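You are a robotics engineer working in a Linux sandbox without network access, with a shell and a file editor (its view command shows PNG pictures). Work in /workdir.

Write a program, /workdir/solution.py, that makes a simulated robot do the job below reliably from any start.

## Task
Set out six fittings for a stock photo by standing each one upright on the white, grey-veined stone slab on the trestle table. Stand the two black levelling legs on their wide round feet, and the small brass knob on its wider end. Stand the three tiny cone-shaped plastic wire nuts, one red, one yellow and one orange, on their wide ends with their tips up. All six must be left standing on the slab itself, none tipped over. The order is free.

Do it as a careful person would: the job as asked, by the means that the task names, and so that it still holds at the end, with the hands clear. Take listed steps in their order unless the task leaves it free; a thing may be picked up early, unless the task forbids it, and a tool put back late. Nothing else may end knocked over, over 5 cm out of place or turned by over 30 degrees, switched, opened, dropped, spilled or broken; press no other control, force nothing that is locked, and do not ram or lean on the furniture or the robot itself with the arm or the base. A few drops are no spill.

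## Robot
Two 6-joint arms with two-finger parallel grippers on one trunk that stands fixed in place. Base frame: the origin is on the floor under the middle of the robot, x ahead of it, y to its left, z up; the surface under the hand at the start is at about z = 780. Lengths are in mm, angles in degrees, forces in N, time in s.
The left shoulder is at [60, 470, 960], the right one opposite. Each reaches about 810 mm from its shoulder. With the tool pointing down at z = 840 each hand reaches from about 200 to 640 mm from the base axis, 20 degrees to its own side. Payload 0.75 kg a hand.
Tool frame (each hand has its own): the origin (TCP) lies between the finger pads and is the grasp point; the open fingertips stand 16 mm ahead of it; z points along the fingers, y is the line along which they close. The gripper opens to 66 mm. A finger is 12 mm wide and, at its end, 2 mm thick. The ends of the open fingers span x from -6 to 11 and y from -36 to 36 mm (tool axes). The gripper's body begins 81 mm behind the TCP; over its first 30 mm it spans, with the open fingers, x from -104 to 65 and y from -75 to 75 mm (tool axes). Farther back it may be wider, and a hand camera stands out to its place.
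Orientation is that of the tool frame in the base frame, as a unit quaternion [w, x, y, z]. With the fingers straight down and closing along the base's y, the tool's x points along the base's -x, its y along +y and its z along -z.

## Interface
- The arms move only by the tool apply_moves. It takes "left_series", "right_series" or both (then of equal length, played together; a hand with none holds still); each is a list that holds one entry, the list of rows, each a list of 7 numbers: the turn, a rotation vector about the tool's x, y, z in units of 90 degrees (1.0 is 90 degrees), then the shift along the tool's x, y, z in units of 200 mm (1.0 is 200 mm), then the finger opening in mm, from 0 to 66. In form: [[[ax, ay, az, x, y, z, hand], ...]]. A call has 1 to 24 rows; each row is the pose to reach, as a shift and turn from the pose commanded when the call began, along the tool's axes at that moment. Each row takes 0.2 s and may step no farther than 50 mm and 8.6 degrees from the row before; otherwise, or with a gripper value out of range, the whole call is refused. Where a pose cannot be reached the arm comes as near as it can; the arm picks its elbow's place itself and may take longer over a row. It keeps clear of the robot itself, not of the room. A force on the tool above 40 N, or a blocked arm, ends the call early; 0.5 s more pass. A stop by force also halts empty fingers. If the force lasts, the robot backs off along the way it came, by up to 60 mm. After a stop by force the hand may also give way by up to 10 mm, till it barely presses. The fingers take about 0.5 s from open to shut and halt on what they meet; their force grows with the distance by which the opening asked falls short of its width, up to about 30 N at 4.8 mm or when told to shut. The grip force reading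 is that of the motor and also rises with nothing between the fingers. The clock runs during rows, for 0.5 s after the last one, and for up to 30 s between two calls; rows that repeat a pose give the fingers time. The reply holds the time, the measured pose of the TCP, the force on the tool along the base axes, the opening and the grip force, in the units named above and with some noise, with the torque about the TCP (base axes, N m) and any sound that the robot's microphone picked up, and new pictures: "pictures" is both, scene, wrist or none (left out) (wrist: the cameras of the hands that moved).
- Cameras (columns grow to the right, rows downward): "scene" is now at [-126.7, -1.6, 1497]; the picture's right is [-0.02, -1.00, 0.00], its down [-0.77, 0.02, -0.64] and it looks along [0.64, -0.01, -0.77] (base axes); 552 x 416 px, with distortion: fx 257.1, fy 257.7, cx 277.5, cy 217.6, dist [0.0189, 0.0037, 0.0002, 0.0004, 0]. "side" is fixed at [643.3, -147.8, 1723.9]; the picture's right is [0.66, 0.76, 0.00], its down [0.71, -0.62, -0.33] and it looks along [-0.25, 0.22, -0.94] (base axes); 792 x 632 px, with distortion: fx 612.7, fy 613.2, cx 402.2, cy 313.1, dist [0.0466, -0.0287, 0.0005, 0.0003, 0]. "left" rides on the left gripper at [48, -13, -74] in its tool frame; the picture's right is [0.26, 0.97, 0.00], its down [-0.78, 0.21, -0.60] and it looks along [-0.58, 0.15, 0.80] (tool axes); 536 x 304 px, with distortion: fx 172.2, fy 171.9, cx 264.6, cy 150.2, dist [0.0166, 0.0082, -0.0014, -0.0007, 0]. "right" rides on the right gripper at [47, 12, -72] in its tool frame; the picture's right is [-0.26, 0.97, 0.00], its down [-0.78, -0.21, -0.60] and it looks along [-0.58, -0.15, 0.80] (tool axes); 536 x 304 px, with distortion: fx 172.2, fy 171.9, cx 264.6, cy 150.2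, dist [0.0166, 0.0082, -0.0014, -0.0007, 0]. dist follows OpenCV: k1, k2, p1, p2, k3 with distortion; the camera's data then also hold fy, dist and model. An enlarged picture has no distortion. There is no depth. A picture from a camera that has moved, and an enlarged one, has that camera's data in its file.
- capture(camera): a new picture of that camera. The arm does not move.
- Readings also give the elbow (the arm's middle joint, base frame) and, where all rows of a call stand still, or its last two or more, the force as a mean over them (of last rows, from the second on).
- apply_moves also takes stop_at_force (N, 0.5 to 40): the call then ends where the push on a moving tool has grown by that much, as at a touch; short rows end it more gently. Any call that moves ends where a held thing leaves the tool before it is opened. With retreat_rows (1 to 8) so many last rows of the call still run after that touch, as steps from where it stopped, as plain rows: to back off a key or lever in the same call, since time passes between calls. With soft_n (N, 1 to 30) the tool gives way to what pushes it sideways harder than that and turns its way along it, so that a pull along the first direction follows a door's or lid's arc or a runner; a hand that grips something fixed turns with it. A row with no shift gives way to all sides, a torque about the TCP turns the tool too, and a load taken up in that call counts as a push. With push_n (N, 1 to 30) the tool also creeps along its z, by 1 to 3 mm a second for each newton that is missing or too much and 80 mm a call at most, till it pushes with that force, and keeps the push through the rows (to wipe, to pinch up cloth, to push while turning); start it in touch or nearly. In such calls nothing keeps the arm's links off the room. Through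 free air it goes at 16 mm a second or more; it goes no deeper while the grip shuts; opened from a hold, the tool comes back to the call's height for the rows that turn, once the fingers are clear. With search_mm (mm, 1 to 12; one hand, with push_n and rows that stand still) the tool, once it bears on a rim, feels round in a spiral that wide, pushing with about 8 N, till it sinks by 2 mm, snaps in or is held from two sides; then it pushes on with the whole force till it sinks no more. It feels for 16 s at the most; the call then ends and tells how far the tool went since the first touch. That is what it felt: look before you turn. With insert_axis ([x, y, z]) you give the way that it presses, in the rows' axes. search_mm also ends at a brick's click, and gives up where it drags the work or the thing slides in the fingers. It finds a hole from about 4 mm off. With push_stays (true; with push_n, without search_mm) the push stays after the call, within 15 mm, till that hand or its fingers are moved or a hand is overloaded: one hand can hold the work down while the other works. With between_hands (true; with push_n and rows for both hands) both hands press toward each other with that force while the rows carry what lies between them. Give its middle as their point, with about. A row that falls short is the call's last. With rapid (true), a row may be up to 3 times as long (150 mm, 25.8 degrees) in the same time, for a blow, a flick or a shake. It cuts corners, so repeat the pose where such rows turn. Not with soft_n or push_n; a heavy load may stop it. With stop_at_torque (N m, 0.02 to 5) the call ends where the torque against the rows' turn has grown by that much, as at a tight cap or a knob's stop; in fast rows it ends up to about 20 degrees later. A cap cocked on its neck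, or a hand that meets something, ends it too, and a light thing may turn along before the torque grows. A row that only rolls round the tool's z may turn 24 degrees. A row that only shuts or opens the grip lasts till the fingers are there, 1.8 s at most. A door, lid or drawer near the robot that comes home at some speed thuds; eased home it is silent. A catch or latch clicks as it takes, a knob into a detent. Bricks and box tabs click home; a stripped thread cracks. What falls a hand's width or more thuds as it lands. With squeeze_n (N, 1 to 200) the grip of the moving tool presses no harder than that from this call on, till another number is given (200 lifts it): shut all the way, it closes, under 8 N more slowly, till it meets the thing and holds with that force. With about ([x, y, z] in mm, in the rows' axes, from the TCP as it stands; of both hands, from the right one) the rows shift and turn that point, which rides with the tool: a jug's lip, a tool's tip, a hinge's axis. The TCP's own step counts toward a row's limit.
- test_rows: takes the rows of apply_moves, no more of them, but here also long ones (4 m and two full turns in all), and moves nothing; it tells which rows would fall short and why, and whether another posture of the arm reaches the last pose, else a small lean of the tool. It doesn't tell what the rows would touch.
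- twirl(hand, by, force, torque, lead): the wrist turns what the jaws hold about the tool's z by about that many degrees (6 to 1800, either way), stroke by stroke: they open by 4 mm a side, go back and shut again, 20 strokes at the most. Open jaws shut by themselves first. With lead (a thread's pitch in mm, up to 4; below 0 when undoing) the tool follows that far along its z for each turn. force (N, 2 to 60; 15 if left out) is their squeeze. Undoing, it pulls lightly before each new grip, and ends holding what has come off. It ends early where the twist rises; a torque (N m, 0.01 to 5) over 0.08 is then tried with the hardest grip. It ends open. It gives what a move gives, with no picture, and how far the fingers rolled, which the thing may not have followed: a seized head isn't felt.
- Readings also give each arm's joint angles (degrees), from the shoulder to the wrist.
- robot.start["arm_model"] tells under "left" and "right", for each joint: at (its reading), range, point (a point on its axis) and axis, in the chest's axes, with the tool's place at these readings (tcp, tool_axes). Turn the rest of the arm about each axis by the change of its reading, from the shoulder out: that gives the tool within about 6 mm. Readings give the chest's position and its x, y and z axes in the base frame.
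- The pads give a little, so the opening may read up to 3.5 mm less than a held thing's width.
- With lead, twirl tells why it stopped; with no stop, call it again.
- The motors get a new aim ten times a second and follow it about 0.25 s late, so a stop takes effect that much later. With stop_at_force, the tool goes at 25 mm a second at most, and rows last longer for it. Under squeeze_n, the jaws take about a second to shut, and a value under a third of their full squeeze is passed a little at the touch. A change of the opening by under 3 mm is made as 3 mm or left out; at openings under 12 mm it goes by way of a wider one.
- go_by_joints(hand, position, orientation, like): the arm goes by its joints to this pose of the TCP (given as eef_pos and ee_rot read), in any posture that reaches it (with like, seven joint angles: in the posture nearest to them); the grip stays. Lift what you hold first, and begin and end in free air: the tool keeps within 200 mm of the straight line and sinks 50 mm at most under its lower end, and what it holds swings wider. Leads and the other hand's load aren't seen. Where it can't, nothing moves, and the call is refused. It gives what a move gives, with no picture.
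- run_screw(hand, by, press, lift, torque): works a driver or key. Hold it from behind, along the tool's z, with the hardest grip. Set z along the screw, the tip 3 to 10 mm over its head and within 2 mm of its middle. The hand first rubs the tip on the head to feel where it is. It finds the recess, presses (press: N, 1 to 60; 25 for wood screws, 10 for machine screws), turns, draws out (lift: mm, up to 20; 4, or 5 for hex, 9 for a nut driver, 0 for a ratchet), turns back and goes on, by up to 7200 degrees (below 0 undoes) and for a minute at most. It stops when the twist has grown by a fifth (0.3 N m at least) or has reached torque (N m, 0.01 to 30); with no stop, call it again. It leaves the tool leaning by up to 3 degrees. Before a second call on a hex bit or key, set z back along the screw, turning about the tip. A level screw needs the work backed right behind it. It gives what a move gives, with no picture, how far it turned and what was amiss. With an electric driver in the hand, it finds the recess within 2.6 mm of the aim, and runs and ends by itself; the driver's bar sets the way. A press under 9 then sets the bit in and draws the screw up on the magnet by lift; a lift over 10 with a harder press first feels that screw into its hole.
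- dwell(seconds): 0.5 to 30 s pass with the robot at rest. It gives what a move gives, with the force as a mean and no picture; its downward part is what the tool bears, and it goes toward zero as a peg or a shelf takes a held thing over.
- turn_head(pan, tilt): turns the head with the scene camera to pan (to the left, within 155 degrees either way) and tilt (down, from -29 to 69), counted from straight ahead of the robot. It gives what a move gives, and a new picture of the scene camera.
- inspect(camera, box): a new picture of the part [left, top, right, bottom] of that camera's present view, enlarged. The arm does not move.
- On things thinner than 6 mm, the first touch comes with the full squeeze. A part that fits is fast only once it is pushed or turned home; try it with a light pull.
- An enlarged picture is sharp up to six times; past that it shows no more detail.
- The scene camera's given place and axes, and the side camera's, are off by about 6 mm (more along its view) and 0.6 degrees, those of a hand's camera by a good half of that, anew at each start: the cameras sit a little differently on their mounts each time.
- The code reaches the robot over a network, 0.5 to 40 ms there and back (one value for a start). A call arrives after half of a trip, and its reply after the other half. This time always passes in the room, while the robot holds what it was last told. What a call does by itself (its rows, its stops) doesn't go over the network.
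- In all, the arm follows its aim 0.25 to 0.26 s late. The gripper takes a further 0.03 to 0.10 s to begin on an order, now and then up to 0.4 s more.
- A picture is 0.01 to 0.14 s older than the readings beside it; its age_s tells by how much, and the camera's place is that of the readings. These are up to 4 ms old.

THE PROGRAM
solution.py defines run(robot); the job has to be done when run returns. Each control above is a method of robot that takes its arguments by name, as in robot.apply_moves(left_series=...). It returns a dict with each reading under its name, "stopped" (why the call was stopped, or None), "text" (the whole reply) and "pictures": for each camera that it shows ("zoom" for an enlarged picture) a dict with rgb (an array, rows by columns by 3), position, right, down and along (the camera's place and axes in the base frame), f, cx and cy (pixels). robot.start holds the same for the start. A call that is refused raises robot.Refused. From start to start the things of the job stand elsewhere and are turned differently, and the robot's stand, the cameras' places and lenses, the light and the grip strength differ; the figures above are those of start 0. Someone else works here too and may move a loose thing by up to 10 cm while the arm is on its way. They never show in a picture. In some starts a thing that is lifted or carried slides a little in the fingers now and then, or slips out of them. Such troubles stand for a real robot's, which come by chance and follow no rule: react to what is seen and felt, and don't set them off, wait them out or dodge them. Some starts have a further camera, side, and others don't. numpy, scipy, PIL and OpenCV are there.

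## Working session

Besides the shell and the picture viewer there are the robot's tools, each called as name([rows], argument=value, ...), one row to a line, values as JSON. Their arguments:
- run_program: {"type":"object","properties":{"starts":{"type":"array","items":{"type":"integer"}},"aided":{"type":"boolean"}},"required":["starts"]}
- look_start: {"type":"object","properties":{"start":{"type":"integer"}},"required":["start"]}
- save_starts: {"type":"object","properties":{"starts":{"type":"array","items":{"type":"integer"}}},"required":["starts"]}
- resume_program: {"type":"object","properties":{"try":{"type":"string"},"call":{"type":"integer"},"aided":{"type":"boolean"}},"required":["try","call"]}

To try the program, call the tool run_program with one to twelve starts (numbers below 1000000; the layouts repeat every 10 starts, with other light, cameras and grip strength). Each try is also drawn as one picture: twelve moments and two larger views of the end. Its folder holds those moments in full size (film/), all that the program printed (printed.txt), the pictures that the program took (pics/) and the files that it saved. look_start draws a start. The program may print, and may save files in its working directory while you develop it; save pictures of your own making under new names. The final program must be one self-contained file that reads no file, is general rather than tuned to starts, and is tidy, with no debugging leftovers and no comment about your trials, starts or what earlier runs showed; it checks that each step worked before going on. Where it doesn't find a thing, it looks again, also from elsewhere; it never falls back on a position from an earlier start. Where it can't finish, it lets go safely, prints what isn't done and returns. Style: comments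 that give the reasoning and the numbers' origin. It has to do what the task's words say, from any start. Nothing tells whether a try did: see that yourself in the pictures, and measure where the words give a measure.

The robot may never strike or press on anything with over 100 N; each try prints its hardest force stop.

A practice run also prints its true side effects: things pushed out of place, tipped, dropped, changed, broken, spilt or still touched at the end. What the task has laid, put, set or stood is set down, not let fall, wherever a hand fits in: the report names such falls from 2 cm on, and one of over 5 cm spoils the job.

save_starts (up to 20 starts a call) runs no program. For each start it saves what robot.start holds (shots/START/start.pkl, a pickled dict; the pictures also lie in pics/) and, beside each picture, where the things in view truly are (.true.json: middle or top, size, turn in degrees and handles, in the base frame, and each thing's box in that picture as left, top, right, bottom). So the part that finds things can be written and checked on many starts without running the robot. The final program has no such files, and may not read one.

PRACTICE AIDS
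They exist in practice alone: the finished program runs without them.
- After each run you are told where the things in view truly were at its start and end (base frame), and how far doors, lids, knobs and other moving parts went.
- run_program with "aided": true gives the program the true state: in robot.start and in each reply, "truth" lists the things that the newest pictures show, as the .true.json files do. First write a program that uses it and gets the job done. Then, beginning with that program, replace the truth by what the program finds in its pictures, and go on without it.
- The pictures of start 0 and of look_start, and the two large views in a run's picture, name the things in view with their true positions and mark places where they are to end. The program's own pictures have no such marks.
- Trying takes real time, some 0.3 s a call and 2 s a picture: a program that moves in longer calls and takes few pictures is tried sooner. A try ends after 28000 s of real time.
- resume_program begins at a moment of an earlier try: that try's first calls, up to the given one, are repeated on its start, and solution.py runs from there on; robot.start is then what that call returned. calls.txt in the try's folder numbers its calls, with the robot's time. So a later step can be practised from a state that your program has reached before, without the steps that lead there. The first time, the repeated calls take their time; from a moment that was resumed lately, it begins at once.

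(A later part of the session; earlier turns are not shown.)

```bash
cd /workdir && cat src/d_arm.py
```

```text
# ---------------------------------------------------------------- the arms

# Links as robot.start["arm_model"] gives them: the upper arm (its elbow is set off by 11.2 degrees),
# the forearm up to the wrist's middle, and the hand from there to the TCP.
UPPER_ARM, ELBOW_OFFSET, FOREARM, HAND = 305.85, 11.227, 300.0, 199.7
# The joints' ranges, less room for the commands that lead them. The wrist is kept from straightening,
# where small moves of the tool take large ones of the joints, and so is the elbow, where besides the
# joints' friction reads as a force on the tool large enough to stop the arm.
JOINT_LOW = np.array([-100, -80, 35, -120, 10, -165])
JOINT_HIGH = np.array([130, 66, 165, 120, 115, 165])
PARKED = np.array([-10.0, -15, 100, 0, 70, 0])    # raised, and out of the head camera's view of the table
# The readings are off by up to 15 mm and 7 degrees. A fixed offset in each joint (degrees) and a shift of
# the whole arm against the survey (mm) account for that to within 1 mm; these are their usual sizes.
OFFSET_SPREAD = np.array([1, 0.5, 0.7, 3, 2.5, 3, 8, 8, 3])
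OPEN = 66.0
PINCH = np.array([3.3, 0, 13])    # the middle of the fingertips' faces, which meet a thing first


def fingers(opening, length=40):
    """The ends of the two fingers in the tool's frame: wedges, as measured in the hand cameras."""
    tip = np.array([(8.35, 0.06, 16), (8.35, 1.65, 16), (-1.32, -0.15, 15.4), (-1.32, 1.44, 15.4)])
    flare = np.array([(0.19, 0.11, -1), (0.19, 0.47, -1), (-0.38, 0.11, -1), (-0.38, 0.47, -1)])
    wedge = np.r_[tip, tip + length * flare] + [0, opening / 2, 0]
    return Solid([wedge, wedge * [1, -1, 1]])


def lead(joints):
    """How far a command has to lead each joint (degrees): to bear gravity, and to overcome friction.

    Fitted to commanded and measured angles over the workspace; it is the same for both arms.
    """
    upper, fore, hand = np.sin(np.radians(np.cumsum(joints[[1, 2, 4]]) + [ELBOW_OFFSET, 0, 0]))
    gravity = [-0.03, -1.365 * upper - 0.396 * fore - 0.451 * hand, -0.673 * fore + 0.642 * hand, 0, -0.45 * hand, 0.1]
    return np.array(gravity), np.array([0.15, 0.585 + 0.908 * upper, 0.42, 0.22, 0.38, 0.25])


class Arm:
    """One arm with its hand camera. Poses are true ones, in the survey's frame, unless called readings."""

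    def __init__(self, robot, side):
        self.robot, self.side = robot, side
        self.sign = -1 if side == "left" else 1
        self.shoulder = np.array([60.0, -470 * self.sign, 960])
        self.camera = Camera(robot, side)
        self.reply, self.opening = robot.start, OPEN
        self.command = self.reading    # what the next rows count from
        self.camera_in_tool = np.linalg.inv(self.reading) @ camera_pose(robot.start["pictures"][side])
        self.offsets, self.sightings = np.zeros(9), []
        self.finger_fit, self.wood = 0.0, None
        self.aligned, self.failures = False, 0

    @property
    def reading(self):
        w, x, y, z = self.reply[self.side + "_ee_rot"]
        return pose_of(self.reply[self.side + "_eef_pos"], Rotation.from_quat([x, y, z, w]).as_matrix())

    @property
    def pose(self):
        return self.pose_at(self.joints, self.offsets)

    @property
    def joints(self):
        return self.joints_for(self.reading)

    @property
    def width(self):
        return self.reply[self.side + "_gripper_width"]

    @property
    def holding(self):
        """The fingers are told to shut, and something keeps them apart."""
        return self.opening == 0 and self.width > 3

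    def reading_at(self, joints):
        waist, upper, elbow, roll, pitch, twist = np.moveaxis(joints, -1, 0)
        waist = turn(2, self.sign * waist)
        upper, fore = waist @ turn(1, upper + ELBOW_OFFSET), waist @ turn(1, upper + elbow)
        axes = fore @ turn(2, self.sign * roll) @ turn(1, pitch) @ turn(2, self.sign * twist)
        return pose_of(self.shoulder + UPPER_ARM * upper[..., 2] + FOREARM * fore[..., 2] + HAND * axes[..., 2], axes)

    def joints_for(self, reading):
        """Joint angles with the elbow up; beyond its reach the arm is stretched toward the reading."""
        axes = reading[..., :3, :3]
        wrist = reading[..., :3, 3] - HAND * axes[..., 2] - self.shoulder
        span = np.linalg.norm(wrist, axis=-1)

        def angle(cosine):
            return np.degrees(np.arccos(np.clip(cosine, -1, 1)))

        waist, slope = heading_of(wrist), angle(wrist[..., 2] / span)
        upper = slope - angle((span ** 2 + UPPER_ARM ** 2 - FOREARM ** 2) / (2 * UPPER_ARM * span)) - ELBOW_OFFSET
        fore = slope + angle((span ** 2 + FOREARM ** 2 - UPPER_ARM ** 2) / (2 * FOREARM * span))
        rest = turn(1, -fore) @ turn(2, -waist) @ axes
        return np.stack([self.sign * waist, upper, fore - upper, self.sign * heading_of(rest[..., :, 2]),
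                         angle(rest[..., 2, 2]), self.sign * heading_of(rest[..., 2, :] * [-1, 1, 1])], -1)

    def pose_at(self, joints, offsets):
        return shifted(self.reading_at(joints + offsets[:6]), offsets[6:])

    def joints_at(self, pose):
        return self.joints_for(shifted(pose, -self.offsets[6:])) - self.offsets[:6]

    def slack(self, pose):
        """Degrees left to the nearest joint bound; below 0 the pose is out of reach."""
        joints = self.joints_at(pose)
        return np.minimum(joints - JOINT_LOW, JOINT_HIGH - joints).min(-1)

    def order(self, control, command, **arguments):
        """Call a control of the robot that ends at this commanded pose. Tells why it did not get there, if so."""
        try:
            self.reply, self.command = control(**arguments), command
        except self.robot.Refused as refusal:
            raise Setback(f"the {self.side} arm refuses a move: {refusal}") from refusal
        trouble = self.reply["stopped"] or ("out of reach" in self.reply["text"] and f"the {self.side} arm falls short")
        if trouble:    # the robot has dropped the command; this is the nearest guess at what it holds now
            self.command = self.reading_at(self.joints + lead(self.joints)[0])
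        return trouble

    def swing(self, joints):
        """A move by the joints, for long ways high over the table."""
        gravity, friction = lead(joints)
        joints = joints + gravity + friction * np.clip(joints - self.joints, -1, 1)
        command = self.reading_at(joints)
        orientation = np.roll(Rotation.from_matrix(command[:3, :3]).as_quat(), 1)
        trouble = self.order(self.robot.go_by_joints, command, hand=self.side, position=command[:3, 3].tolist(),
                             orientation=orientation.tolist(), like=np.insert(joints, 2, 0).tolist())
        if trouble:
            raise Setback(trouble)

    def send(self, commands, **options):
        steps = np.linalg.inv(self.command) @ commands
        spins = Rotation.from_matrix(steps[:, :3, :3]).as_rotvec() / (np.pi / 2)
        rows = np.c_[spins, steps[:, :3, 3] / 200, np.full(len(steps), self.opening)]
        trouble = self.order(self.robot.apply_moves, commands[-1], **{self.side + "_series": [rows.tolist()]}, **options)
        if trouble:
            self.swing(self.joints)    # rows count from the command, and only this call sets that outright
            raise Setback(trouble)

    def play(self, path):
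        """Command these joint angles one after the other, a row for each (more if a row is too long)."""
        commands = [self.command]
        for joints in path:
            commands.extend(between(commands[-1], self.reading_at(joints), 48, 8.3))
        for first in range(1, len(commands), 24):
            self.send(np.array(commands[first:first + 24]))

    def glide(self, *goals, step=12, bend=False):
        """Follow straight lines through the goals, step mm a row, to within a millimetre or two.

        Each joint's command leads it by its friction; the last row takes that lead away again, so
        that the arm rests without creeping. With bend, the way gives where a joint meets its bound.
        """
        poses = [self.pose]
        for goal in goals:
            poses.extend(between(poses[-1], goal, step, 4))
        path = self.joints_at(np.array(poses))
        low, high = np.minimum(JOINT_LOW - 8, path[0] - 1), np.maximum(JOINT_HIGH + 3, path[0] + 1)
        if not bend and ((path < low).any() or (path > high).any()):
            raise Setback(f"the {self.side} arm cannot follow that way")
        path, commands = np.clip(path, low, high), []
        for before, joints in zip(path, path[1:]):
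            gravity, friction = lead(joints)
            commands.append(joints + gravity + friction * np.clip((joints - before) / 0.05, -1, 1))
        self.play(commands + [commands[-1], path[-1] + gravity])

    def touch_down(self, most):
        """Sink till something bears the hand up, most mm at the most, and tell whether that happened.

        The force readings drown a light touch in friction, but the joints are soft (0.46 N a mm): the
        shoulder alone is lowered, and when the tool has fallen 5 mm behind it presses with about 2 N.
        """
        joints, start = self.joints, self.pose[2, 3]
        gravity, friction = lead(joints)
        lever = np.linalg.norm((self.pose[:3, 3] - self.shoulder)[:2])
        behind = 0.0
        for asked in np.arange(2, most + 8, 2):
            self.play([joints + gravity + np.eye(6)[1] * (friction[1] + np.degrees(asked / lever))])
            behind = asked - (start - self.pose[2, 3])
            if behind > 5:
                break
        self.play([self.joints + gravity])
        return behind > 5

    def set_fingers(self, opening, rows=2, **options):
        self.opening = float(opening)
        self.send(np.array([self.command] * rows), **options)

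    def look(self, point, width):
        """A hand camera picture of a point, about width mm high at its distance."""
        local = carried(np.linalg.inv(self.pose @ self.camera_in_tool @ self.camera.mount), point[None])[0]
        view = self.camera.zoom(local, self.camera.size[1] * local[2] / (self.camera.focal * width))
        view.pose = self.pose @ np.linalg.inv(self.reading) @ view.pose
        # Beyond 70 mm the fingers are out of the picture; 1 mm is added round them for blur.
        view.hidden = grown(fingers(self.width, 70).mask(view, self.pose), view.scale(self.pose[:3, 3]))
        return view

    def find_camera(self):
        """The camera sits up to 12 mm off its given place; the fingertips in its picture tell where."""
        view = self.look(carried(self.pose, 3 * UP[None])[0], 56)
        view.hidden[:] = False
        seen, share = fit_outline(view, -view.rgb[..., 0], fingers(self.width), self.pose, self.pose[:3, 3],
                                  [6, 6, 6, 0.01, 0.01, 0.01], [40, 30, 20, 12, 8, 5, 4])
        if share > self.finger_fit:
            self.finger_fit = share
            self.camera.mount = self.camera.mount @ pose_of((self.pose - seen)[:3, 3] @ view.pose[:3, :3])

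    def learn(self, seen, surveyed, noise):
        """Fit the offsets anew, now that the hand camera has seen points whose places the survey gives."""
        for point, place in zip(carried(np.linalg.inv(self.pose), seen), surveyed):
            # A picture gives a point's direction to 0.3 degrees, but its distance only to 4 per cent.
            ray = point - self.camera_in_tool[:3, 3]
            across, along = 1 / (noise + np.linalg.norm(ray) * np.array([0.005, 0.04]))
            weight = across * np.eye(3) + (along - across) * np.outer(ray, ray) / (ray @ ray)
            self.sightings.append((self.joints, point, place, weight))
        joints, points, places, weights = (np.array(column) for column in zip(*self.sightings))

        def misses(offsets):
            expected = carried(np.linalg.inv(self.pose_at(joints, offsets)), places[:, None])[:, 0]
            return np.r_[(weights @ (expected - points)[..., None]).ravel(), offsets / OFFSET_SPREAD]

        self.offsets = least_squares(misses, self.offsets, loss="soft_l1", f_scale=2).x

    def face(self, point, distance, aside):
        """Take the open hand 210 mm above a point and this far short of it, aside degrees off the straight way."""
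        toward = turn(2, heading_of(point - self.shoulder) + aside)[:, 0]
        pose = pose_of(point + 210 * UP - distance * toward, pointing(heading_of(toward), 33))
        while self.joints_at(pose)[2] < 55:    # too far for the elbow
            pose = shifted(pose, -10 * turn(2, heading_of(pose[:3, 3] - self.shoulder))[:, 0])
        self.swing(np.clip(self.joints_at(pose), JOINT_LOW, JOINT_HIGH))
        if self.opening != OPEN:
            self.set_fingers(OPEN, rows=3)

    def align(self, slab, aside):
        """Forget how the readings are off, and learn it anew from a look at the slab."""
        self.offsets, self.sightings = np.zeros(9), []
        self.face(slab[:3, 3], 260, aside)    # from there all of it shows beyond the fingertips
        self.find_camera()
        view = self.look(slab[:3, 3], 2000)
        self.wood = wood_colour(view, WORK_AREA[abs(inside_by(slab, WORK_AREA) + 70) < 40])
        seen, share = fit_slab(view, Colours(view, self.wood), slab, [20, 20, 20, 4, 4, 4])
        astray = np.linalg.norm((slab @ np.linalg.inv(seen) @ self.pose - self.pose)[:3, 3])
        if min(share, self.finger_fit) < 0.7 or astray > 60:
            raise Setback(f"the {self.side} hand camera does not find the slab and its own fingers")
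        # A side of the slab that lies in shadow looks like wood, which puts the corners some mm off.
        corners = box(*np.outer(SLAB_HALF, [-1, 1]), (0,))
        self.learn(carried(seen, corners), carried(slab, corners), 3)
        self.aligned, self.failures = True, 0
```

```bash
cd /workdir && cat src/e_plan.py
```

```text
# ---------------------------------------------------------------- planning

CARRY_Z = SLAB_Z + 17    # a carried thing's underside: just clear of the slab, so that it cannot fall far
HIGH_Z = 945             # the TCP's height for long moves: the hand clears a leg that stands on the slab
LEANS = (8, 16, 24, 31, 38, 45)    # the farther the hand leans outward, the farther it reaches
# Beyond these leans the hand's bracket (backward) or its camera (forward) would come down to the ground.
LEAN_BACK, LEAN_FORWARD = -42, 52


def hand_balls(arm, opening):
    """(x, y, z, radius) of balls that enclose the hand, in the tool's frame; the fingertips come first."""
    finger = [(3, 2, 10, 7), (1, 6, -3, 11), (0, 11, -20, 15), (0, 17, -42, 19), (0, 18, -66, 22)]
    return np.array(
        [(x, side * (y + opening / 2), z, radius) for x, y, z, radius in finger for side in (1, -1)]
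        + [(50, 13 * arm.sign, -78, 16), (47, 13 * arm.sign, -100, 19)]      # the camera on its stalk
        + [(0, y, -99, 28) for y in (-55, -28, 0, 28, 55)]                   # the fingers' rail
        + [(-48, 0, -108, 28), (-82, 0, -106, 28)]                           # the bracket opposite the camera
        + [(0, 0, z, 46) for z in (-135, -175, -215)], float)


def placed_balls(pose, balls):
    return np.c_[carried(pose, balls[:, :3]), balls[:, 3]]


def backed(pose, distance):
    """The tool drawn back along its fingers."""
    return shifted(pose, -pose[..., :3, 2] * np.asarray(distance)[..., None])


def hovering(pose):
    return backed(pose, (HIGH_Z - pose[..., 2, 3]) / -pose[..., 2, 2])


def way_in(poses):
    """Poses along the straight way between each pose and the height for long moves (a new last axis)."""
    poses = poses[..., None, :, :]
    return shifted(poses, (hovering(poses) - poses)[..., :3, 3] * np.array([0, 0.12, 0.25, 0.45, 0.7, 1])[:, None])


def opening_for(kind):
    return kind.grip_width + 24


def grasp_pose(thing, axes):
    """The tool's pose, with these axes, that has the thing between the fingertips; end to end, by its middle."""
    endwise = abs(axes[..., :, 1] @ thing.pose[:3, 2]) > 0.7
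    return pose_of(np.where(endwise[..., None], thing.middle, thing.grip_point) - axes @ PINCH, axes)


def depth_in(corners, points):
    """How far points lie inside a polygon, seen from above."""
    return np.array([cv2.pointPolygonTest(corners, (x, y), True) for x, y in points[:, :2]])


def resting_on(spots, axes, kind, hold):
    """Tool poses with these axes at which the thing, held as hold, has just come down on the spots."""
    lowest = (axes[..., 2, :] @ carried(hold, kind.solid.points).T).min(-1)
    middle = axes @ carried(hold, kind.height / 2 * UP[None])[0]
    return pose_of(spots - middle * [1, 1, 0] - lowest[..., None] * UP, axes)


@dataclass
class Scene:
    slab: np.ndarray
    things: list
    clutter: np.ndarray    # balls round whatever else lies on the table
    bare: np.ndarray       # spots on the table with nothing near them
    table: np.ndarray      # the corners of an area that surely has the table under it
    eye: np.ndarray        # where the head camera is
    failed: tuple = ()     # grasps that have come to nothing

    def is_done(self, thing):
        """It stands with all of its wide end on the slab's top."""
        return thing.upright and inside_by(self.slab, thing.pose[:3, 3]) > thing.kind.radius + 2

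    def todo(self):
        return [thing for thing in self.things if not self.is_done(thing)]

    def missing(self):
        return [name for name, (_, count, _) in WANTED.items() if sum(thing.name == name for thing in self.things) < count]

    def in_line(self, thing, other):
        """The head camera shows both at one place."""
        ray = thing.middle - self.eye
        return np.linalg.norm(np.cross(other.middle - thing.middle, ray)) < 10 * np.linalg.norm(ray)

    def without(self, thing):
        return replace(self, things=[other for other in self.things if other is not thing])

    def lacks(self, thing):
        return thing.name in self.missing() and not any(self.in_line(thing, other) for other in self.things)

    def joined(self, things):
        """The scene with those of these things added that it still lacks."""
        scene = self
        for thing in things:
            if scene.lacks(thing):
                scene = replace(scene, things=scene.things + [thing])
        return scene

    def after(self, move):
        return replace(self, things=self.without(move.thing).things + [move.result])

    def obstacles(self, thing):
        return np.concatenate([placed_balls(other.pose, other.kind.balls) for other in self.things if other is not thing]
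                              + [self.clutter, [(0, 0, 0, 0)]])

    def room(self, poses, balls, thing, low=0, on_slab=False):
        """The least gap between the balls, carried at each pose, and everything but the thing.

        The first low balls may come down to the surface on which the thing rests. Heights are known
        better than places, so 7 mm less is enough over the table and the slab.
        """
        centres, radii = carried(poses, balls[:, :3]), balls[:, 3]
        flat, obstacles = centres.reshape(-1, 3), self.obstacles(thing)
        near = ((obstacles[:, :3] > flat.min(0) - 110) & (obstacles[:, :3] < flat.max(0) + 110)).all(1)
        gaps = (cdist(flat, obstacles[near, :3]) - obstacles[near, 3]).min(1, initial=999).reshape(centres.shape[:-1])
        to_slab = np.hypot(np.minimum(inside_by(self.slab, centres), 0), np.maximum(centres[..., 2] - SLAB_Z + 7, 0))
        to_table = centres[..., 2] - TABLE_Z + 7
        to_table[..., :low] = 999
        if on_slab:
            to_slab[..., :low] = 999
        return (np.minimum(gaps, np.minimum(to_slab, to_table)) - radii).min(-1)

    def spacing(self, spots, thing):
        """The gap between the thing, put on each spot, and the others as the head camera sees them."""
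        def shadow(kind, places):
            away = (places - self.eye) * [1, 1, 0] * kind.height / (self.eye[2] - SLAB_Z - kind.height)
            return places[..., None, :2] + away[..., None, :2] * np.linspace(0, 1, 5)[:, None]

        def radii(kind):
            return np.r_[kind.radius, np.full(4, min(kind.radius, 14))]

        gaps = np.full(len(spots), 999.0)
        for other in self.things:
            if other is not thing:
                apart = np.linalg.norm(shadow(thing.kind, spots)[:, :, None] - shadow(other.kind, other.middle), axis=-1)
                gaps = np.minimum(gaps, (apart - radii(thing.kind)[:, None] - radii(other.kind)).min((1, 2)))
        return gaps

    def slab_spots(self, kind):
        """Spots about 15 mm apart on which the thing stays at least 11 mm inside the slab's edges."""
        along, across = (np.linspace(-half, half, int(half / 7.5) + 1) for half in SLAB_HALF - kind.radius - 11)
        return carried(self.slab, box(along, across, (0,)))


@dataclass
class Move:
    thing: Thing
    arm: Arm
    grasp: np.ndarray    # the tool's pose as it takes the thing,
    way: list            # those through which it carries it,
    place: np.ndarray    # and that at which it lets go
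    spot: np.ndarray
    cost: float

    @property
    def result(self):
        return Thing(self.thing.name, self.place @ np.linalg.inv(self.grasp) @ self.thing.pose).settled()


def strain(arm, poses):
    """A cost for postures near the arm's bounds, above all a stretched elbow; infinite out of reach."""
    joints = arm.joints_at(poses)
    slack = np.minimum(joints - JOINT_LOW, JOINT_HIGH - joints).min(-1)
    cost = 2.5 * ramp(joints[..., 2], 55, 35) + ramp(slack, 12, 0) + (joints[..., 3] / 70) ** 2
    return np.where(slack >= 0, cost, np.inf)


def grasps(scene, arm, thing, headings, lean, margin):
    """The tool poses with these headings and lean at which the arm can take the thing, with their costs, best first."""
    poses = grasp_pose(thing, pointing(headings, lean))
    costs = strain(arm, way_in(poses)).max(-1)
    if thing.kind is NUT and thing.upright:
        # The wings had best lie square to the closing line: taken at a slant, a nut twists and may jump out.
        slant = abs(wrapped(headings - heading_of(thing.pose[:3, 0]), 180))
        costs += np.interp(slant, [8, 22, 35, 72, 85], [0, 1.5, 6, 6, 3]) * (1 if thing.close else 0.3)
    if not thing.upright and not thing.upside_down:
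        costs += abs(wrapped(headings - heading_of(thing.pose[:3, 2]), 90)) / 15
    for failed in scene.failed:
        if np.linalg.norm(failed[:3, 3] - thing.grip_point) < 30:
            costs += 2 * ramp(np.linalg.norm(poses[:, :3, :3] - failed[:3, :3], axis=(1, 2)), 0.7, 0)
    poses, costs = poses[np.isfinite(costs)], costs[np.isfinite(costs)]
    if len(poses):
        room = scene.room(way_in(poses), hand_balls(arm, opening_for(thing.kind)), thing, 4, thing.ground == SLAB_Z).min(-1)
        poses, costs = poses[room > margin], (costs + 2 * ramp(room, 25, 5))[room > margin]
    return [(costs[k], poses[k]) for k in np.argsort(costs)]


def handlings(arm, thing, stand):
    """Ways to handle a thing: (headings and lean for taking it, lean for putting it down, cost).

    To stand a fallen thing up, the hand takes it across its axis and then leans over by as much as it
    is tilted. It may be let go 20 degrees short of upright, from where it rights itself.
    If it is only to be moved to a better place, a small one may also be taken by its ends. No lean
    is enough for half a turn, so the knob, when upside down, is first laid on its side (113 degrees).
    """
    if thing.upright:
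        headings = heading_of(thing.middle - arm.shoulder) + np.arange(-90, 91, 10)
        return [(headings, lean, lean, 1.5 * (lean / 45) ** 2) for lean in LEANS]
    if thing.upside_down:
        return [] if stand else [(np.arange(0, 360, 10), lean, lean - np.sign(lean) * 67, 0) for lean in (-36, -22, 31, 45)]
    along = heading_of(thing.pose[None, :3, 2])
    if not stand:
        return [(along + side + np.arange(-24, 25, 8), lean, lean, 0) for lean in LEANS
                for side in range(0, 360, 180 if thing.kind is LEG else 90)]
    ways = []
    for lean in (LEAN_BACK, -36, -28, -16, -8, *LEANS, LEAN_FORWARD):
        for side, tilt in ((0, thing.tilt), (180, -thing.tilt)):
            put = np.clip(lean + tilt, LEAN_BACK, LEAN_FORWARD)
            if abs(lean + tilt - put) <= 20:
                ways.append((along + side, lean, put, abs(lean + tilt - put) / 8))
    return ways


def carrying_way(scene, arm, thing, grasp, place, spot, margin):
    """Poses that lift the thing, carry it clear of everything and end over its place; or None."""
    hold = np.linalg.inv(grasp) @ thing.pose
    balls = np.r_[placed_balls(hold, thing.kind.balls), hand_balls(arm, thing.kind.grip_width)]
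    low = len(thing.kind.balls) + 4
    end = shifted(place, (CARRY_Z - spot[2]) * UP)
    # It is carried level, so a lying thing is lifted to where it has room to swing upright.
    start = shifted(grasp, max(CARRY_Z - thing.ground, (end - grasp)[2, 3]) * UP)
    span = (end - start)[:3, 3]
    aside = np.cross(UP, span) / (np.linalg.norm(span) + 1e-6)
    stations = blend(start, end, [0.5, 0.25, 0.75])
    detours = [[shifted(station, aside * offset)] for offset in (40, -40, 80, -80, 130, -130) for station in stations]
    for detour in [[]] + detours:
        if detour and depth_in(scene.table, (detour[0] @ hold)[None, :3, 3]) < -20:
            continue
        way = [start] + detour + [end]
        poses = np.concatenate([between(a, b, 12, 6) for a, b in zip([grasp] + way, way + [place])])
        if arm.slack(poses).min() > -1:
            # It may start nearer to a neighbour than the margin, as long as that gap then grows.
            room = scene.room(poses, balls, thing, low, True)
            if (room > np.minimum(margin, np.maximum.accumulate(room) - 1)).all():
                return way
    return None


def best_move(scene, arms, thing, spots, margin, liking=0.0, stand=True, veers=(0, -20, 20, -45, 45)):
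    """The cheapest way to put the thing on one of the spots, or None.

    liking, a further cost for each spot, only steers the choice. veers are the directions tried for
    the fingers at the spot, counted from straight away from the shoulder.
    """
    kind, gaps = thing.kind, scene.spacing(spots, thing)
    spot_costs = (1.5 * ramp(gaps, 45, 15) + 2 * ramp(abs(inside_by(scene.slab, spots)) - kind.radius, 30, 10)
                  + np.linalg.norm(spots - thing.middle, axis=1) / 400 + np.where(gaps > margin, 0, np.inf))
    liking, options = np.broadcast_to(liking, len(spots)), []
    for arm in arms:
        for headings, lean, put, cost in handlings(arm, thing, stand):
            picks = grasps(scene, arm, thing, headings, lean, margin)
            if not picks:
                continue
            hold = np.linalg.inv(picks[0][1]) @ thing.pose
            headings = heading_of(spots - arm.shoulder) + np.array(veers)[:, None] + (180 if put < 0 else 0)
            places = resting_on(spots, pointing(headings, put), kind, hold)
            costs = cost + picks[0][0] + strain(arm, places) + spot_costs
            options += [(costs[h, s] + liking[s], costs[h, s], arm, picks, places[h, s], spots[s])
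                        for h, s in zip(*np.nonzero(np.isfinite(costs)))]
    options.sort(key=lambda option: option[0])
    tries = 0
    for _, cost, arm, picks, place, spot in options[:1500]:
        balls = hand_balls(arm, opening_for(kind))
        if scene.room(way_in(place), balls, thing, 4, spot[2] == SLAB_Z).min() < margin or arm.slack(way_in(place)).min() < 0:
            continue
        pick_cost, grasp = picks[tries // 2 % len(picks)]
        way = carrying_way(scene, arm, thing, grasp, place, spot, margin)
        if way is not None:
            return Move(thing, arm, grasp, way, place, spot, cost + pick_cost - picks[0][0] + 0.5 * (len(way) - 2))
        tries += 1
        if tries > 12:
            break
    return None


def staging_move(scene, arms, helpers, thing, random, margin):
    """A move to a bare spot on the table, from where one of the helpers can stand the thing on the slab."""
    if not any(grasps(scene, arm, thing, *way[:2], margin)
               for arm in arms for stand in (False, True) for way in handlings(arm, thing, stand)):
        return None
    found = []
    for spot in random.permutation(scene.bare)[:150]:
        move = best_move(scene, arms, thing, spot[None], margin, stand=random.random() < 0.3, veers=[random.uniform(-100, 100)])
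        if move is not None:
            later = scene.after(move)
            last = best_move(later, helpers, later.things[-1], scene.slab_spots(thing.kind), margin + 2)
            if last is not None:
                found.append((move.cost + last.cost, move))
        if len(found) == 6:
            break
    return min(found, key=lambda pair: pair[0], default=(0, None))[1]


def trial_plan(scene, arms, wishes, margin):
    """Move the things one by one in the wished order, each near its wished spot; put off what is blocked."""
    moves, wishes = [], list(wishes)
    while True:
        for wish in wishes:
            thing, aim, pull = wish
            spots = scene.slab_spots(thing.kind)
            move = best_move(scene, arms, thing, spots, margin, pull * np.linalg.norm(spots - aim, axis=1))
            if move is not None:
                moves.append(move)
                scene = scene.after(move)
                wishes = [other for other in wishes if other is not wish]
                break
        else:
            return moves


def plan(scene, arms, earlier, random, margin):
    """The best of several trial plans. What is placed first must not bar the way for the rest."""
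    todo = scene.todo()
    # The first trial follows the earlier plan, as far as that is still good for the things as they are now.
    kept = [(thing, move.spot, 0.05) for move in earlier for thing in todo
            if thing.name == move.thing.name and np.linalg.norm(thing.middle - move.thing.middle) < 20]
    plans = []
    for trial in range(20):
        wishes = kept if trial == 0 else []
        # Legs are in the way of everything else, so they mostly go first.
        rest = sorted((thing for thing in todo if all(thing is not wish[0] for wish in wishes)),
                      key=lambda thing: random.random() - 0.6 * (thing.kind is LEG))
        wishes = wishes + [(thing, random.choice(scene.slab_spots(thing.kind)), random.uniform(0, 0.015)) for thing in rest]
        plans.append(trial_plan(scene, arms, wishes, margin))
        if sum(len(moves) == len(todo) for moves in plans) >= (4 if len(kept) == len(todo) else 12):
            break
    return min(plans, key=lambda moves: sum(move.cost - 100 for move in moves))
```

```bash
cd /workdir && cat dev/hooks.py dev/build.sh dev/lib.py dev/t_hold.py dev/crop.py dev/brief.sh dev/ed.py dev/drop.py; ls runs | tail -30
```

```text
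# ======== development hooks (not part of the final program) ========
import pickle, sys, traceback, builtins
_LOG=[]; _TXT=[]; _S={'t':0,'n':0,'truth':None}
def _say(*a):
    _TXT.append('[%d|%.0fs] '%(_S['n'],_S['t'])+' '.join(str(x) for x in a))
def print(*a):
    _say('PRINT',*a); (builtins.print(*a) if "All six" in str(a) or "Not done" in str(a) else 0)
def _r(x,n=1): return np.round(np.asarray(x,float),n).tolist()
def _pack(v): return (np.clip(v.rgb,0,255).astype(np.uint8),v.pose.copy(),v.focal,v.centre,v.hidden.copy())
def _tilt(p): return round(float(np.degrees(np.arccos(np.clip(p[2,2],-1,1)))),1)
def _true(name,near):
    T=[t for t in _S['truth'] or [] if name.split()[0] in t['name'].split()[:1] and 'size' in t and name.split()[-1] in t['name']]
    if not T: return ''
    t=min(T,key=lambda t:np.linalg.norm(np.array(t['centre'])-near)); return 'TRUE %s yaw %s tilt %s z %s'%(t['centre'],t['yaw'],t.get('tilt'),t.get('foot_top_z'))
class _Robot:
    def __init__(s,r): s._r=r; s.start=r.start; s.Refused=r.Refused
    def __getattr__(s,k):
        f=getattr(s._r,k)
        def g(**kw):
            rep=f(**kw); _S['n']+=1; _S['t']=rep.get('t',_S['t'])
            if 'truth' in rep and k=='inspect': _S['truth']=rep['truth']
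            if k!='inspect': _LOG.append(dict(k='call',n=_S['n'],f=k,kw=kw,rep={a:b for a,b in rep.items() if a not in('pictures','truth')}))
            if rep.get('stopped'): _say('STOPPED',rep['stopped'])
            for l in rep.get('text','').split('\n'):
                if 'sound' in l or 'hear' in l: _say('SOUND',l[:200])
            return rep
        return g
def _wrap(owner,name,after):
    f=owner[name] if isinstance(owner,dict) else getattr(owner,name)
    def g(*a,**k):
        r=f(*a,**k); after(r,*a,**k); return r
    if isinstance(owner,dict): owner[name]=g
    else: setattr(owner,name,g)
_G=globals()
def _look(v,arm,*a): _S['view']=v; _LOG.append(dict(k='look',n=_S['n'],side=arm.side,view=_pack(v),pose=arm.pose,width=arm.width,wood=arm.wood,truth=_S['truth'],fits=[])); _S['last']=_LOG[-1]
_wrap(Arm,'look',_look)
def _mos(v,*a): _S['view']=v; _LOG.append(dict(k='mosaic',n=_S['n'],fits=[])); _S['last']=_LOG[-1]
_wrap(Camera,'mosaic',_mos)
def _fit(tag,t): _S['last']['fits'].append((tag,t.name,t.pose,t.score))
def _surv(sc,head,*a):
    _S['last'].update(view=_pack(_S['view']),wood=head.wood,slab=sc.slab,clutter=sc.clutter,bare=sc.bare)
    for t in sc.things: _fit('survey',t)
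    _say('SURVEY slab',_r(sc.slab[:2,3],0),' '.join('%s%s%s(%d,%d)%.2f'%(t.name[:3],'' if t.upright else '-LYING%d'%t.tilt,'*' if sc.is_done(t) else '',*t.middle[:2],t.score) for t in sc.things))
_wrap(Head,'survey',_surv)
_wrap(Arm,'align',lambda r,a,*s:_say('ALIGN',a.side,_r(a.offsets),'mount',_r(a.camera.mount[:3,3]),round(a.finger_fit,2)))
def _fa(t,arm,scene,old): _fit('again',_S['rawt']); _say('  again',t.name[:3],'raw',_r(_S['raw']-old.middle),_r(t.middle-old.middle),'%.2f'%t.score,'tilt',_tilt(t.pose),'head %d'%heading_of(t.pose[:3,2]),_true(t.name,t.middle))
_wrap(_G,'find_again',_fa)
_wrap(_G,'anchored',lambda r,a,t:_S.update(raw=t.middle,rawt=t))
_wrap(Job,'look_round',lambda r,j:_say('LOOKED ROUND',[t.name[:3] for t in j.scene.things]))
def _fo(t,arm,old):
    _fit('follow',t); h=np.linalg.inv(arm.pose)
    _say('  follow',_r(t.middle-old.middle),'%.2f'%t.score,'miss',_r(carried(h,t.grip_point[None])[0]-PINCH),'z %.1f'%t.pose[2,3],'wing %d'%wrapped(heading_of(t.pose[:3,0])-heading_of(arm.pose[:3,1]),180))
_wrap(_G,'follow',_fo)
def _ch(h,arm,name,old):
    t=Thing(name,arm.pose@h); sc=refine(_S['view'],arm.wood,t,[.01]*6).score; t.score=sc; _fit('hold',t); g=np.array([[0,0,t.kind.grip_height]])
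    _say('  hold w %.1f'%arm.width,'%.2f'%sc,'grip',_r(carried(h,g)[0]-PINCH),'tilt',_tilt(t.pose),'low %.1f'%carried(t.pose,t.kind.solid.points)[:,2].min(),'F',arm.reply[arm.side+'_contact_force'],_true(name,t.middle))
_wrap(_G,'check_hold',_ch)
_wrap(Arm,'touch_down',lambda r,a,*x,**k:_say('  touch',r,'z %.1f'%a.pose[2,3]))
_wrap(Arm,'set_fingers',lambda r,a,o,*x,**k:_say('  fingers %.0f -> %.1f'%(o,a.width),a.reply[a.side+'_gripper_force']))
_co=transfer
def transfer(move,*a):
    _say('MOVE',move.thing.name,move.arm.side,'lean %.0f/%.0f'%(180-_tilt(move.grasp),180-_tilt(move.place)),'from',_r(move.thing.middle[:2],0),'to',_r(move.spot,0),'q',_r(move.arm.joints_at(move.grasp),0),_r(move.arm.joints_at(move.place),0),'way',len(move.way))
    return _co(move,*a)
_run=run
def run(robot):
    try: _run(_Robot(robot))
    finally:
        open('log.txt','w').write('\n'.join(_TXT)+'\n'); pickle.dump(_LOG,open('log.pkl','wb'))
# sh dev/build.sh [drop|prelude "options"]
cd /workdir; cat src/*.py dev/hooks.py > solution.py
if [ "$1" = prelude ]; then cat dev/prelude.py >> solution.py; echo "_PRE.update($2)" >> solution.py; fi
if [ "$1" = drop ]; then cat dev/drop.py >> solution.py; echo "_DROP.update($2)" >> solution.py; fi
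python3 -c "import solution"
import sys,glob,pickle,time,numpy as np,cv2
sys.path.insert(0,'/workdir/dev')
from mont import mont
from truth import truth
np.set_printoptions(precision=2,suppress=True,linewidth=200)
import types
S=types.ModuleType('S'); sys.modules['S']=S
exec(compile(''.join(open(f).read() for f in sorted(glob.glob('/workdir/src/*.py'))),'/tmp/all.py','exec'),S.__dict__)
open('/tmp/all.py','w').write(''.join(open(f).read() for f in sorted(glob.glob('/workdir/src/*.py'))))
globals().update({k:v for k,v in S.__dict__.items() if not k.startswith('__')})
def draw(view,solid,pose,im=None,col=(0,255,255)):
    im=np.clip(view.rgb,0,255).astype(np.uint8) if im is None else im
    for p in view.project(carried(pose,solid.outline(view,pose)[0])): cv2.circle(im,tuple(int(round(c)) for c in p),0,col,-1)
    return im
import re,glob,sys,numpy as np
S={}
for f in sorted(sum((glob.glob(f'/workdir/runs/{a}*/log.txt') for a in sys.argv[1:]),[])):
    for blk in open(f).read().split('MOVE ')[1:]:
        name=blk.split(' lean')[0]; kind=name.split()[-2]; blk=blk.split('SURVEY')[0]
        h=re.findall(r'\[(\d+)\|\d+s\]   hold w ([\d.]+) ([-\d.]+) grip (\[.*?\]) tilt ([\d.]+) low ([\d.]+)',blk)
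        g=re.findall(r'fingers 0 -> ([\d.]+) ([\d.]+)',blk)
        if not g: continue
        S.setdefault(kind,[]).extend(float(x[2]) for x in h)
        left='left the tool' in blk or 'slipped out' in blk
        if left or h and (min(float(x[2]) for x in h)<0.6 or max(np.linalg.norm(eval(x[3])) for x in h)>4):
            print(f.split('/')[-2],name[:22],'grip',g[0],'LEFT' if left else '',[(int(x[0]),float(x[1]),float(x[2]),round(float(np.linalg.norm(eval(x[3]))),1),round(float(x[4]))) for x in h])
for k,v in S.items(): print(k,len(v),np.percentile(v,[1,5,10,50]).round(2))
"""python3 dev/crop.py RUN:n[:x,y[:half]] ... : logged views, cut round a place"""
from lib import *
ims=[]; C={}
for a in sys.argv[1:]:
    run,n,*r=a.split(':')
    if run not in C: C[run]=[e for e in pickle.load(open(glob.glob(f'/workdir/runs/{run}*/log.pkl')[0],'rb')) if e['k'] in('look','mosaic') and 'view' in e]
    e=min([e for e in C[run] if not r or e['k']=='mosaic'],key=lambda e:abs(e['n']-int(n))); v=View(*e['view'])
    if r:
        p=np.array([*map(float,r[0].split(',')),815]); v,_=v.part(v.project(p),float(r[1]) if len(r)>1 else 80); z=300/v.size[1]
        v=View(cv2.resize(v.rgb,None,fx=z,fy=z,interpolation=cv2.INTER_CUBIC),v.pose,v.focal*z,(v.centre+.5)*z-.5)
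    im=np.clip(v.rgb,0,255).astype(np.uint8).copy()
    for tag,name,pose,score in e['fits']: draw(v,WANTED[name][0].solid,pose,im)
    cv2.putText(im,f'{run[-3:]} {e["n"]}',(24,20),0,0.6,(255,0,0),2); ims.append(im)
import os
mont(ims,int(os.environ.get('C',4)),int(os.environ.get('W',360)),'/tmp/m.png')
# sh dev/brief.sh RUN : one line per run with its setbacks
for d in runs/$1*; do echo "== ${d#runs/} $(tail -1 $d/log.txt | cut -c1-120)"; grep -E "PRINT|SOUND|LOOKED" $d/log.txt | head -n -1 | cut -c1-140 | head -${2:-8}; done
def sub(p,old,new):
    s=open(p).read(); assert s.count(old)>=1,(p,old); open(p,'w').write(s.replace(old,new))
def block(p,a,b,new):
    s=open(p).read(); i=s.index(a); j=s.index(b,i) if b else len(s); open(p,'w').write(s[:i]+new+s[j:])
a,b,c,d,e,f=['/workdir/src/'+n+'.py' for n in 'a_geom b_view c_find d_arm e_plan f_job'.split()]

# ======== development: let things fall during the carry ========
_DROP=dict(p=1.0,tilt=45,edge=0.3,names=('nut','knob','leg')); _D=dict(done={},move=None,rng=None)
_tr=transfer
def transfer(move,thing):
    _D['move']=move; _D['n']=0; _D['hold']=np.linalg.inv(move.grasp)@move.thing.pose
    try: return _tr(move,thing)
    finally: _D['move']=None
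_gl=Arm.glide
def _glide(arm,*goals,**k):
    m=_D['move']
    if _D['rng'] is None: _D['rng']=np.random.default_rng(int(abs(arm.robot.start['left_eef_pos'][0]*10))+_DROP.get('seed',0))
    rng=_D['rng']
    if m is not None and arm.holding and goals[0] is m.way[-1] and m.thing.upright and m.thing.name.split()[-1] in _DROP['names'] and _D['done'].get(m.thing.name,0)<WANTED[m.thing.name][1]:
        _D['done'][m.thing.name]=_D['done'].get(m.thing.name,0)+1
        if rng.random()<_DROP['p']:
            P=between(arm.pose,goals[0],3,4); ins=inside_by(_D['slab'],(P@_D['hold'])[:,:3,3]); edge=rng.random()<_DROP['edge']
            p=P[np.argmin(abs(ins+rng.uniform(-0.2,1)*m.thing.kind.radius))] if edge else P[rng.integers(len(P))]
            _gl(arm,p)
            if not edge:
                for _ in range(50):
                    q=p@pose_of(PINCH)@pose_of(rotation=turn(1,rng.uniform(-.4,.4)*_DROP['tilt'])@turn(2,rng.uniform(-2,2)*_DROP['tilt']))@pose_of(-PINCH)
                    if arm.slack(between(p,q,9,4)).min()>0 and _DROP['tilt']*.6<_tilt(q@_D['hold']): _gl(arm,shifted(q,6*UP)); break
            _say('DROP',m.thing.name,'edge' if edge else '',_r((arm.pose@_D['hold'])[:3,3],0),'tilt',_tilt(arm.pose@_D['hold']))
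            arm.set_fingers(min(arm.width+30,OPEN),rows=3); raise Setback('dropped')
    return _gl(arm,*goals,**k)
Arm.glide=_glide
_wrap(Head,'survey',lambda sc,*a:_D.update(slab=sc.slab))
017_start9
018_start100
018_start101
018_start102
018_start103
018_start104
018_start105
018_start106
018_start107
018_start108
018_start109
019_start110
019_start112
019_start116
019_start118
020_start110
020_start112
020_start118
021_start120
021_start121
021_start122
021_start123
021_start124
021_start125
021_start126
021_start127
021_start128
021_start129
022_start122
023_start125
```

```bash
cd /workdir && cp -r src /tmp/src_021 && OMP_NUM_THREADS=1 python3 dev/t_hold.py 017 018 019 021 022 023; cat dev/mk_replay.py; sed -n 1,200p runs/021_start122/log.txt | grep -n -A28 "MOVE levelling" | head -120
```

```text
018_start102 levelling leg left grip ('26.8', '16.0') LEFT [(49, 26.7, 0.97, 1.2, 1)]
018_start106 red wire nut right grip ('11.3', '10.1')  [(177, 11.3, 0.95, 8.1, 3), (179, 11.3, 0.96, 1.0, 2), (189, 11.3, 0.96, 1.3, 1)]
018_start108 red wire nut right grip ('12.6', '10.0')  [(191, 12.6, 0.93, 3.0, 3), (193, 12.6, 0.96, 2.8, 9), (195, 12.6, 0.94, 4.0, 6), (209, 12.2, 0.9, 4.6, 6)]
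018_start109 levelling leg left grip ('23.8', '13.7')  [(93, 23.6, 0.76, 0.5, 0), (95, 23.6, 0.97, 10.1, 0), (106, 23.6, 0.98, 10.6, 1)]
019_start112 yellow wire nut right grip ('16.8', '6.8')  [(162, 16.8, 0.87, 0.5, 99), (165, 16.8, 0.85, 2.0, 13), (176, 16.8, 0.5, 0.9, 2)]
019_start116 orange wire nut left grip ('11.6', '10.2')  [(346, 11.6, 0.85, 9.0, 5), (348, 11.6, 0.85, 9.6, 8), (361, 11.3, 0.87, 9.5, 9)]
019_start118 brass knob right grip ('27.3', '13.4')  [(366, 27.3, 0.86, 8.9, 100), (368, 27.3, 0.96, 9.6, 94), (378, 27.3, 0.97, 9.6, 93)]
021_start121 levelling leg right grip ('24.6', '12.9')  [(49, 24.4, 0.95, 1.0, 1), (51, 24.4, 0.54, 0.9, 1), (61, 24.4, 0.67, 0.7, 1)]
021_start122 levelling leg left grip ('27.1', '12.6')  [(109, 23.4, 0.5, 0.7, 1), (111, 23.4, 0.43, 1.6, 4), (113, 23.8, 0.26, 2.0, 6), (128, 23.8, -0.09, 2.4, 4), (131, 23.8, 0.07, 1.3, 5), (148, 23.8, -0.09, 3.4, 6)]
021_start125 levelling leg left grip ('23.7', '13.7')  [(131, 23.7, 0.39, 0.9, 2), (133, 23.7, 0.17, 3.2, 2), (139, 23.7, 0.22, 4.0, 2), (141, 23.7, 0.18, 5.2, 5), (147, 23.7, 0.22, 5.2, 7)]
021_start128 orange wire nut right grip ('11.2', '9.5')  [(202, 11.2, 0.96, 7.2, 7), (204, 11.2, 0.89, 2.1, 2), (206, 11.2, 0.89, 1.9, 2), (219, 11.2, 0.9, 2.5, 1)]
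021_start129 levelling leg left grip ('23.6', '15.2')  [(49, 23.6, 0.96, 0.2, 1), (51, 23.6, 0.95, 0.4, 1), (53, 23.6, 0.97, 12.1, 0), (63, 23.6, 0.98, 12.9, 1)]
leg 151 [-0.01  0.32  0.68  0.94]
nut 216 [0.61 0.76 0.82 0.95]
knob 83 [0.63 0.81 0.82 0.89]
"""python3 dev/mk_replay.py SQUEEZE : a solution.py that replays logged calls with another squeeze"""
import pickle,sys
J={}
for run,lo,hi in (('021_start122',107,112),('021_start125',129,132),('021_start129',47,52)):
    L=[e for e in pickle.load(open(f'/workdir/runs/{run}/log.pkl','rb')) if e['k']=='call' and lo<=e['n']<=hi]
    J[round(L[0]['rep']['left_eef_pos'][0])]=[e['kw'] for e in L]
open('/workdir/solution.py','w').write('''J=%r
def run(robot):
    x=robot.start['left_eef_pos'][0]
    for kw in J[min(J,key=lambda k:abs(k-x))]:
        if 'squeeze_n' in kw: kw['squeeze_n']=%s
        r=robot.apply_moves(**kw); t=robot.inspect(camera='left',box=[100,0,440,200])
        L=[q for q in t['truth'] if 'leg' in q['name']]; q=min(L,key=lambda q:abs(q['centre'][0]-r['left_eef_pos'][0])+abs(q['centre'][1]-r['left_eef_pos'][1]))
        print(r['left_gripper_width'],r['left_gripper_force'],'dz %%.0f'%%(q['centre'][2]-r['left_eef_pos'][2]),'tilt',q.get('tilt'),r['stopped'])
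'''%(J,sys.argv[1]))
8:[40|24s] MOVE levelling leg left lean 31/31 from [421.0, 352.0] to [648.0, 165.0, 800.0] q [33.0, 21.0, 110.0, -32.0, 62.0, 126.0] [27.0, 47.0, 58.0, 2.0, 44.0, 1.0] way 2
9-[42|26s]   follow [0.6, 1.3, 0.1] 0.94 miss [-2.0, 3.3, 51.6] z 777.5 wing 15
10-[44|29s]   follow [0.5, 0.5, 0.2] 0.93 miss [-1.9, 1.4, 15.9] z 777.7 wing 15
11-[46|30s]   follow [0.1, 0.3, 0.0] 0.68 miss [-2.0, 2.1, 0.8] z 777.7 wing 16
12-[48|32s]   follow [0.0, 0.0, 0.1] 0.94 miss [0.3, -0.2, 15.6] z 778.0 wing 15
13-[50|34s]   follow [-0.1, -0.1, -0.0] 0.67 miss [-0.4, 0.2, -0.3] z 778.0 wing 16
14-[51|37s]   fingers 0 -> 26.1 15.9
15-[53|39s]   hold w 26.1 0.95 grip [-0.7, -0.1, -0.4] tilt 0.9 low 817.3 F [-3.2, 0.8, -0.8] 
16-[56|46s]   hold w 26.1 0.92 grip [-1.0, -0.1, 0.3] tilt 0.6 low 820.9 F [-15.2, 7.3, -4.0] 
17-[66|54s]   touch True z 872.2
18-[67|54s]   hold w 25.7 0.91 grip [-0.8, 0.1, -0.4] tilt 0.3 low 799.9 F [-15.6, 7.7, -4.3] 
19-[69|55s]   fingers 31 -> 31.0 0.2
20-[70|56s]   fingers 51 -> 50.8 0.0
21-[73|60s]   again lev raw [-0.3, -0.6, -0.8] [-0.3, -0.6, -0.8] 0.97 tilt 0.6 head 85 
22-[82|62s] SURVEY slab [640.0, 57.0] red(512,191)0.94 lev*(644,163)0.92 yel(556,-194)0.92 lev(359,252)0.90 ora(336,-56)0.90 bra(459,-227)0.89
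23-[84|68s]   fingers 51 -> 50.8 0.1
24-[85|68s]   again lev raw [-0.8, 0.5, -0.8] [-0.5, 0.1, -0.4] 0.93 tilt 0.2 head -5 
25:[85|68s] MOVE levelling leg left lean 31/31 from [359.0, 253.0] to [598.0, 72.0, 800.0] q [51.0, 19.0, 113.0, -31.0, 62.0, 127.0] [36.0, 48.0, 55.0, 3.0, 45.0, 0.0] way 2
26-[87|71s] PRINT the levelling leg is no longer before the fingers
27-[97|75s] SURVEY slab [640.0, 57.0] red(512,191)0.95 lev*(644,163)0.92 yel(556,-194)0.91 ora(336,-56)0.91 lev(380,299)0.91 bra(459,-227)0.89
28-[99|82s]   fingers 51 -> 50.8 0.1
29-[100|82s]   again lev raw [-0.3, 0.4, -0.8] [-0.1, 0.3, -0.6] 0.93 tilt 0.2 head -6 
30:[100|82s] MOVE levelling leg left lean 38/38 from [380.0, 299.0] to [615.0, 57.0, 800.0] q [46.0, 21.0, 113.0, -37.0, 65.0, 133.0] [36.0, 50.0, 55.0, 3.0, 37.0, -0.0] way 3
31-[102|85s]   follow [0.0, 0.8, 0.3] 0.94 miss [-1.4, 3.9, 50.5] z 777.9 wing 27
32-[104|87s]   follow [-0.1, 0.2, 0.4] 0.76 miss [-1.7, 2.2, 15.8] z 778.4 wing 26
33-[106|89s]   follow [-0.0, 0.4, 0.0] 0.88 miss [0.2, 2.0, 0.5] z 778.4 wing 24
34-[107|92s]   fingers 0 -> 27.1 12.6
35-[109|94s]   hold w 23.4 0.50 grip [-0.1, -0.4, 0.6] tilt 0.8 low 816.5 F [1.2, -1.5, -2.6] 
36-[111|98s]   hold w 23.4 0.43 grip [0.6, 0.3, 1.5] tilt 3.9 low 812.9 F [-0.9, 1.4, -1.4] 
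37-[113|102s]   hold w 23.8 0.26 grip [1.2, 0.8, 1.4] tilt 5.5 low 814.3 F [6.6, -4.5, -0.8] 
38-[127|113s]   touch True z 864.0
39-[128|113s]   hold w 23.8 -0.09 grip [1.0, 0.4, -2.2] tilt 4.4 low 790.7 F [18.9, -14.3, -0.6] 
40-[131|121s]   hold w 23.8 0.07 grip [1.1, -0.7, -0.1] tilt 5.0 low 815.3 F [1.5, -1.9, -2.1] 
41-[147|134s]   touch False z 839.3
42-[148|134s]   hold w 23.8 -0.09 grip [2.0, -1.0, -2.5] tilt 6.0 low 765.0 F [-6.3, 8.8, -2.0] 
43-[148|134s] PRINT the levelling leg does not come to rest where it should
44-[166|147s]   touch True z 812.3
45-[167|149s]   fingers 29 -> 28.7 0.1
46-[168|150s]   fingers 48 -> 47.5 0.1
47-[179|158s] SURVEY slab [640.0, 57.0] red(512,191)0.94 lev*(644,163)0.92 yel(556,-194)0.92 ora(336,-56)0.91 bra(459,-227)0.89 lev-LYING100(346,267)0.88
48-[181|165s]   fingers 38 -> 39.9 0.1
49-[182|165s]   again ora raw [1.5, 1.5, 0.8] [0.2, 1.3, 0.9] 0.97 tilt 0.2 head 24 
50-[182|165s] MOVE orange wire nut left lean 31/31 from [336.0, -55.0] to [593.0, 64.0, 800.0] q [61.0, 40.0, 87.0, 4.0, 22.0, -0.0] [36.0, 53.0, 57.0, 4.0, 39.0, -0.0] way 2
51-[184|168s]   follow [0.5, 1.0, -0.3] 0.91 miss [0.0, 0.8, 50.1] z 780.4 wing -83
52-[186|170s]   follow [-0.1, -0.6, -0.4] 0.84 miss [-0.9, -1.0, 17.0] z 780.1 wing -83
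53-[188|172s]   follow [0.5, -0.2, -0.5] 0.81 miss [-0.5, -0.4, 0.6] z 779.5 wing -83
54-[189|176s]   fingers 0 -> 11.6 11.7
55-[191|178s]   hold w 11.6 0.60 grip [0.5, 0.5, 0.1] tilt 0.4 low 816.3 F [4.4, -7.6, -0.9] 
56-[194|185s]   hold w 11.6 0.93 grip [0.4, 0.1, 0.1] tilt 0.6 low 817.6 F [2.1, 0.0, -0.3] 
57-[203|192s]   touch True z 821.7
58-[204|192s]   hold w 11.2 0.93 grip [0.7, 0.2, 0.1] tilt 1.0 low 801.0 F [10.2, -8.0, -0.6] 
```

```bash
cd /workdir && C=4 W=450 OMP_NUM_THREADS=1 python3 dev/crop.py 021_start122:106 021_start122:109 021_start122:111 021_start122:113 021_start125:128 021_start125:131 021_start125:133 021_start125:139 021_start129:51 021_start129:53 021_start121:49 021_start121:51; cat runs/022_start122/printed.txt runs/023_start125/printed.txt
```

```text
26.4 33.1 dz -24 tilt 0 None
25.7 33.2 dz -52 tilt 0 None
25.7 33.1 dz -54 tilt 0 None
23.1 32.6 dz -46 tilt 56 None
23.5 23.7 dz -32 tilt 0 None
23.5 23.8 dz -46 tilt 0 None
23.5 23.5 dz -41 tilt 34 None
```

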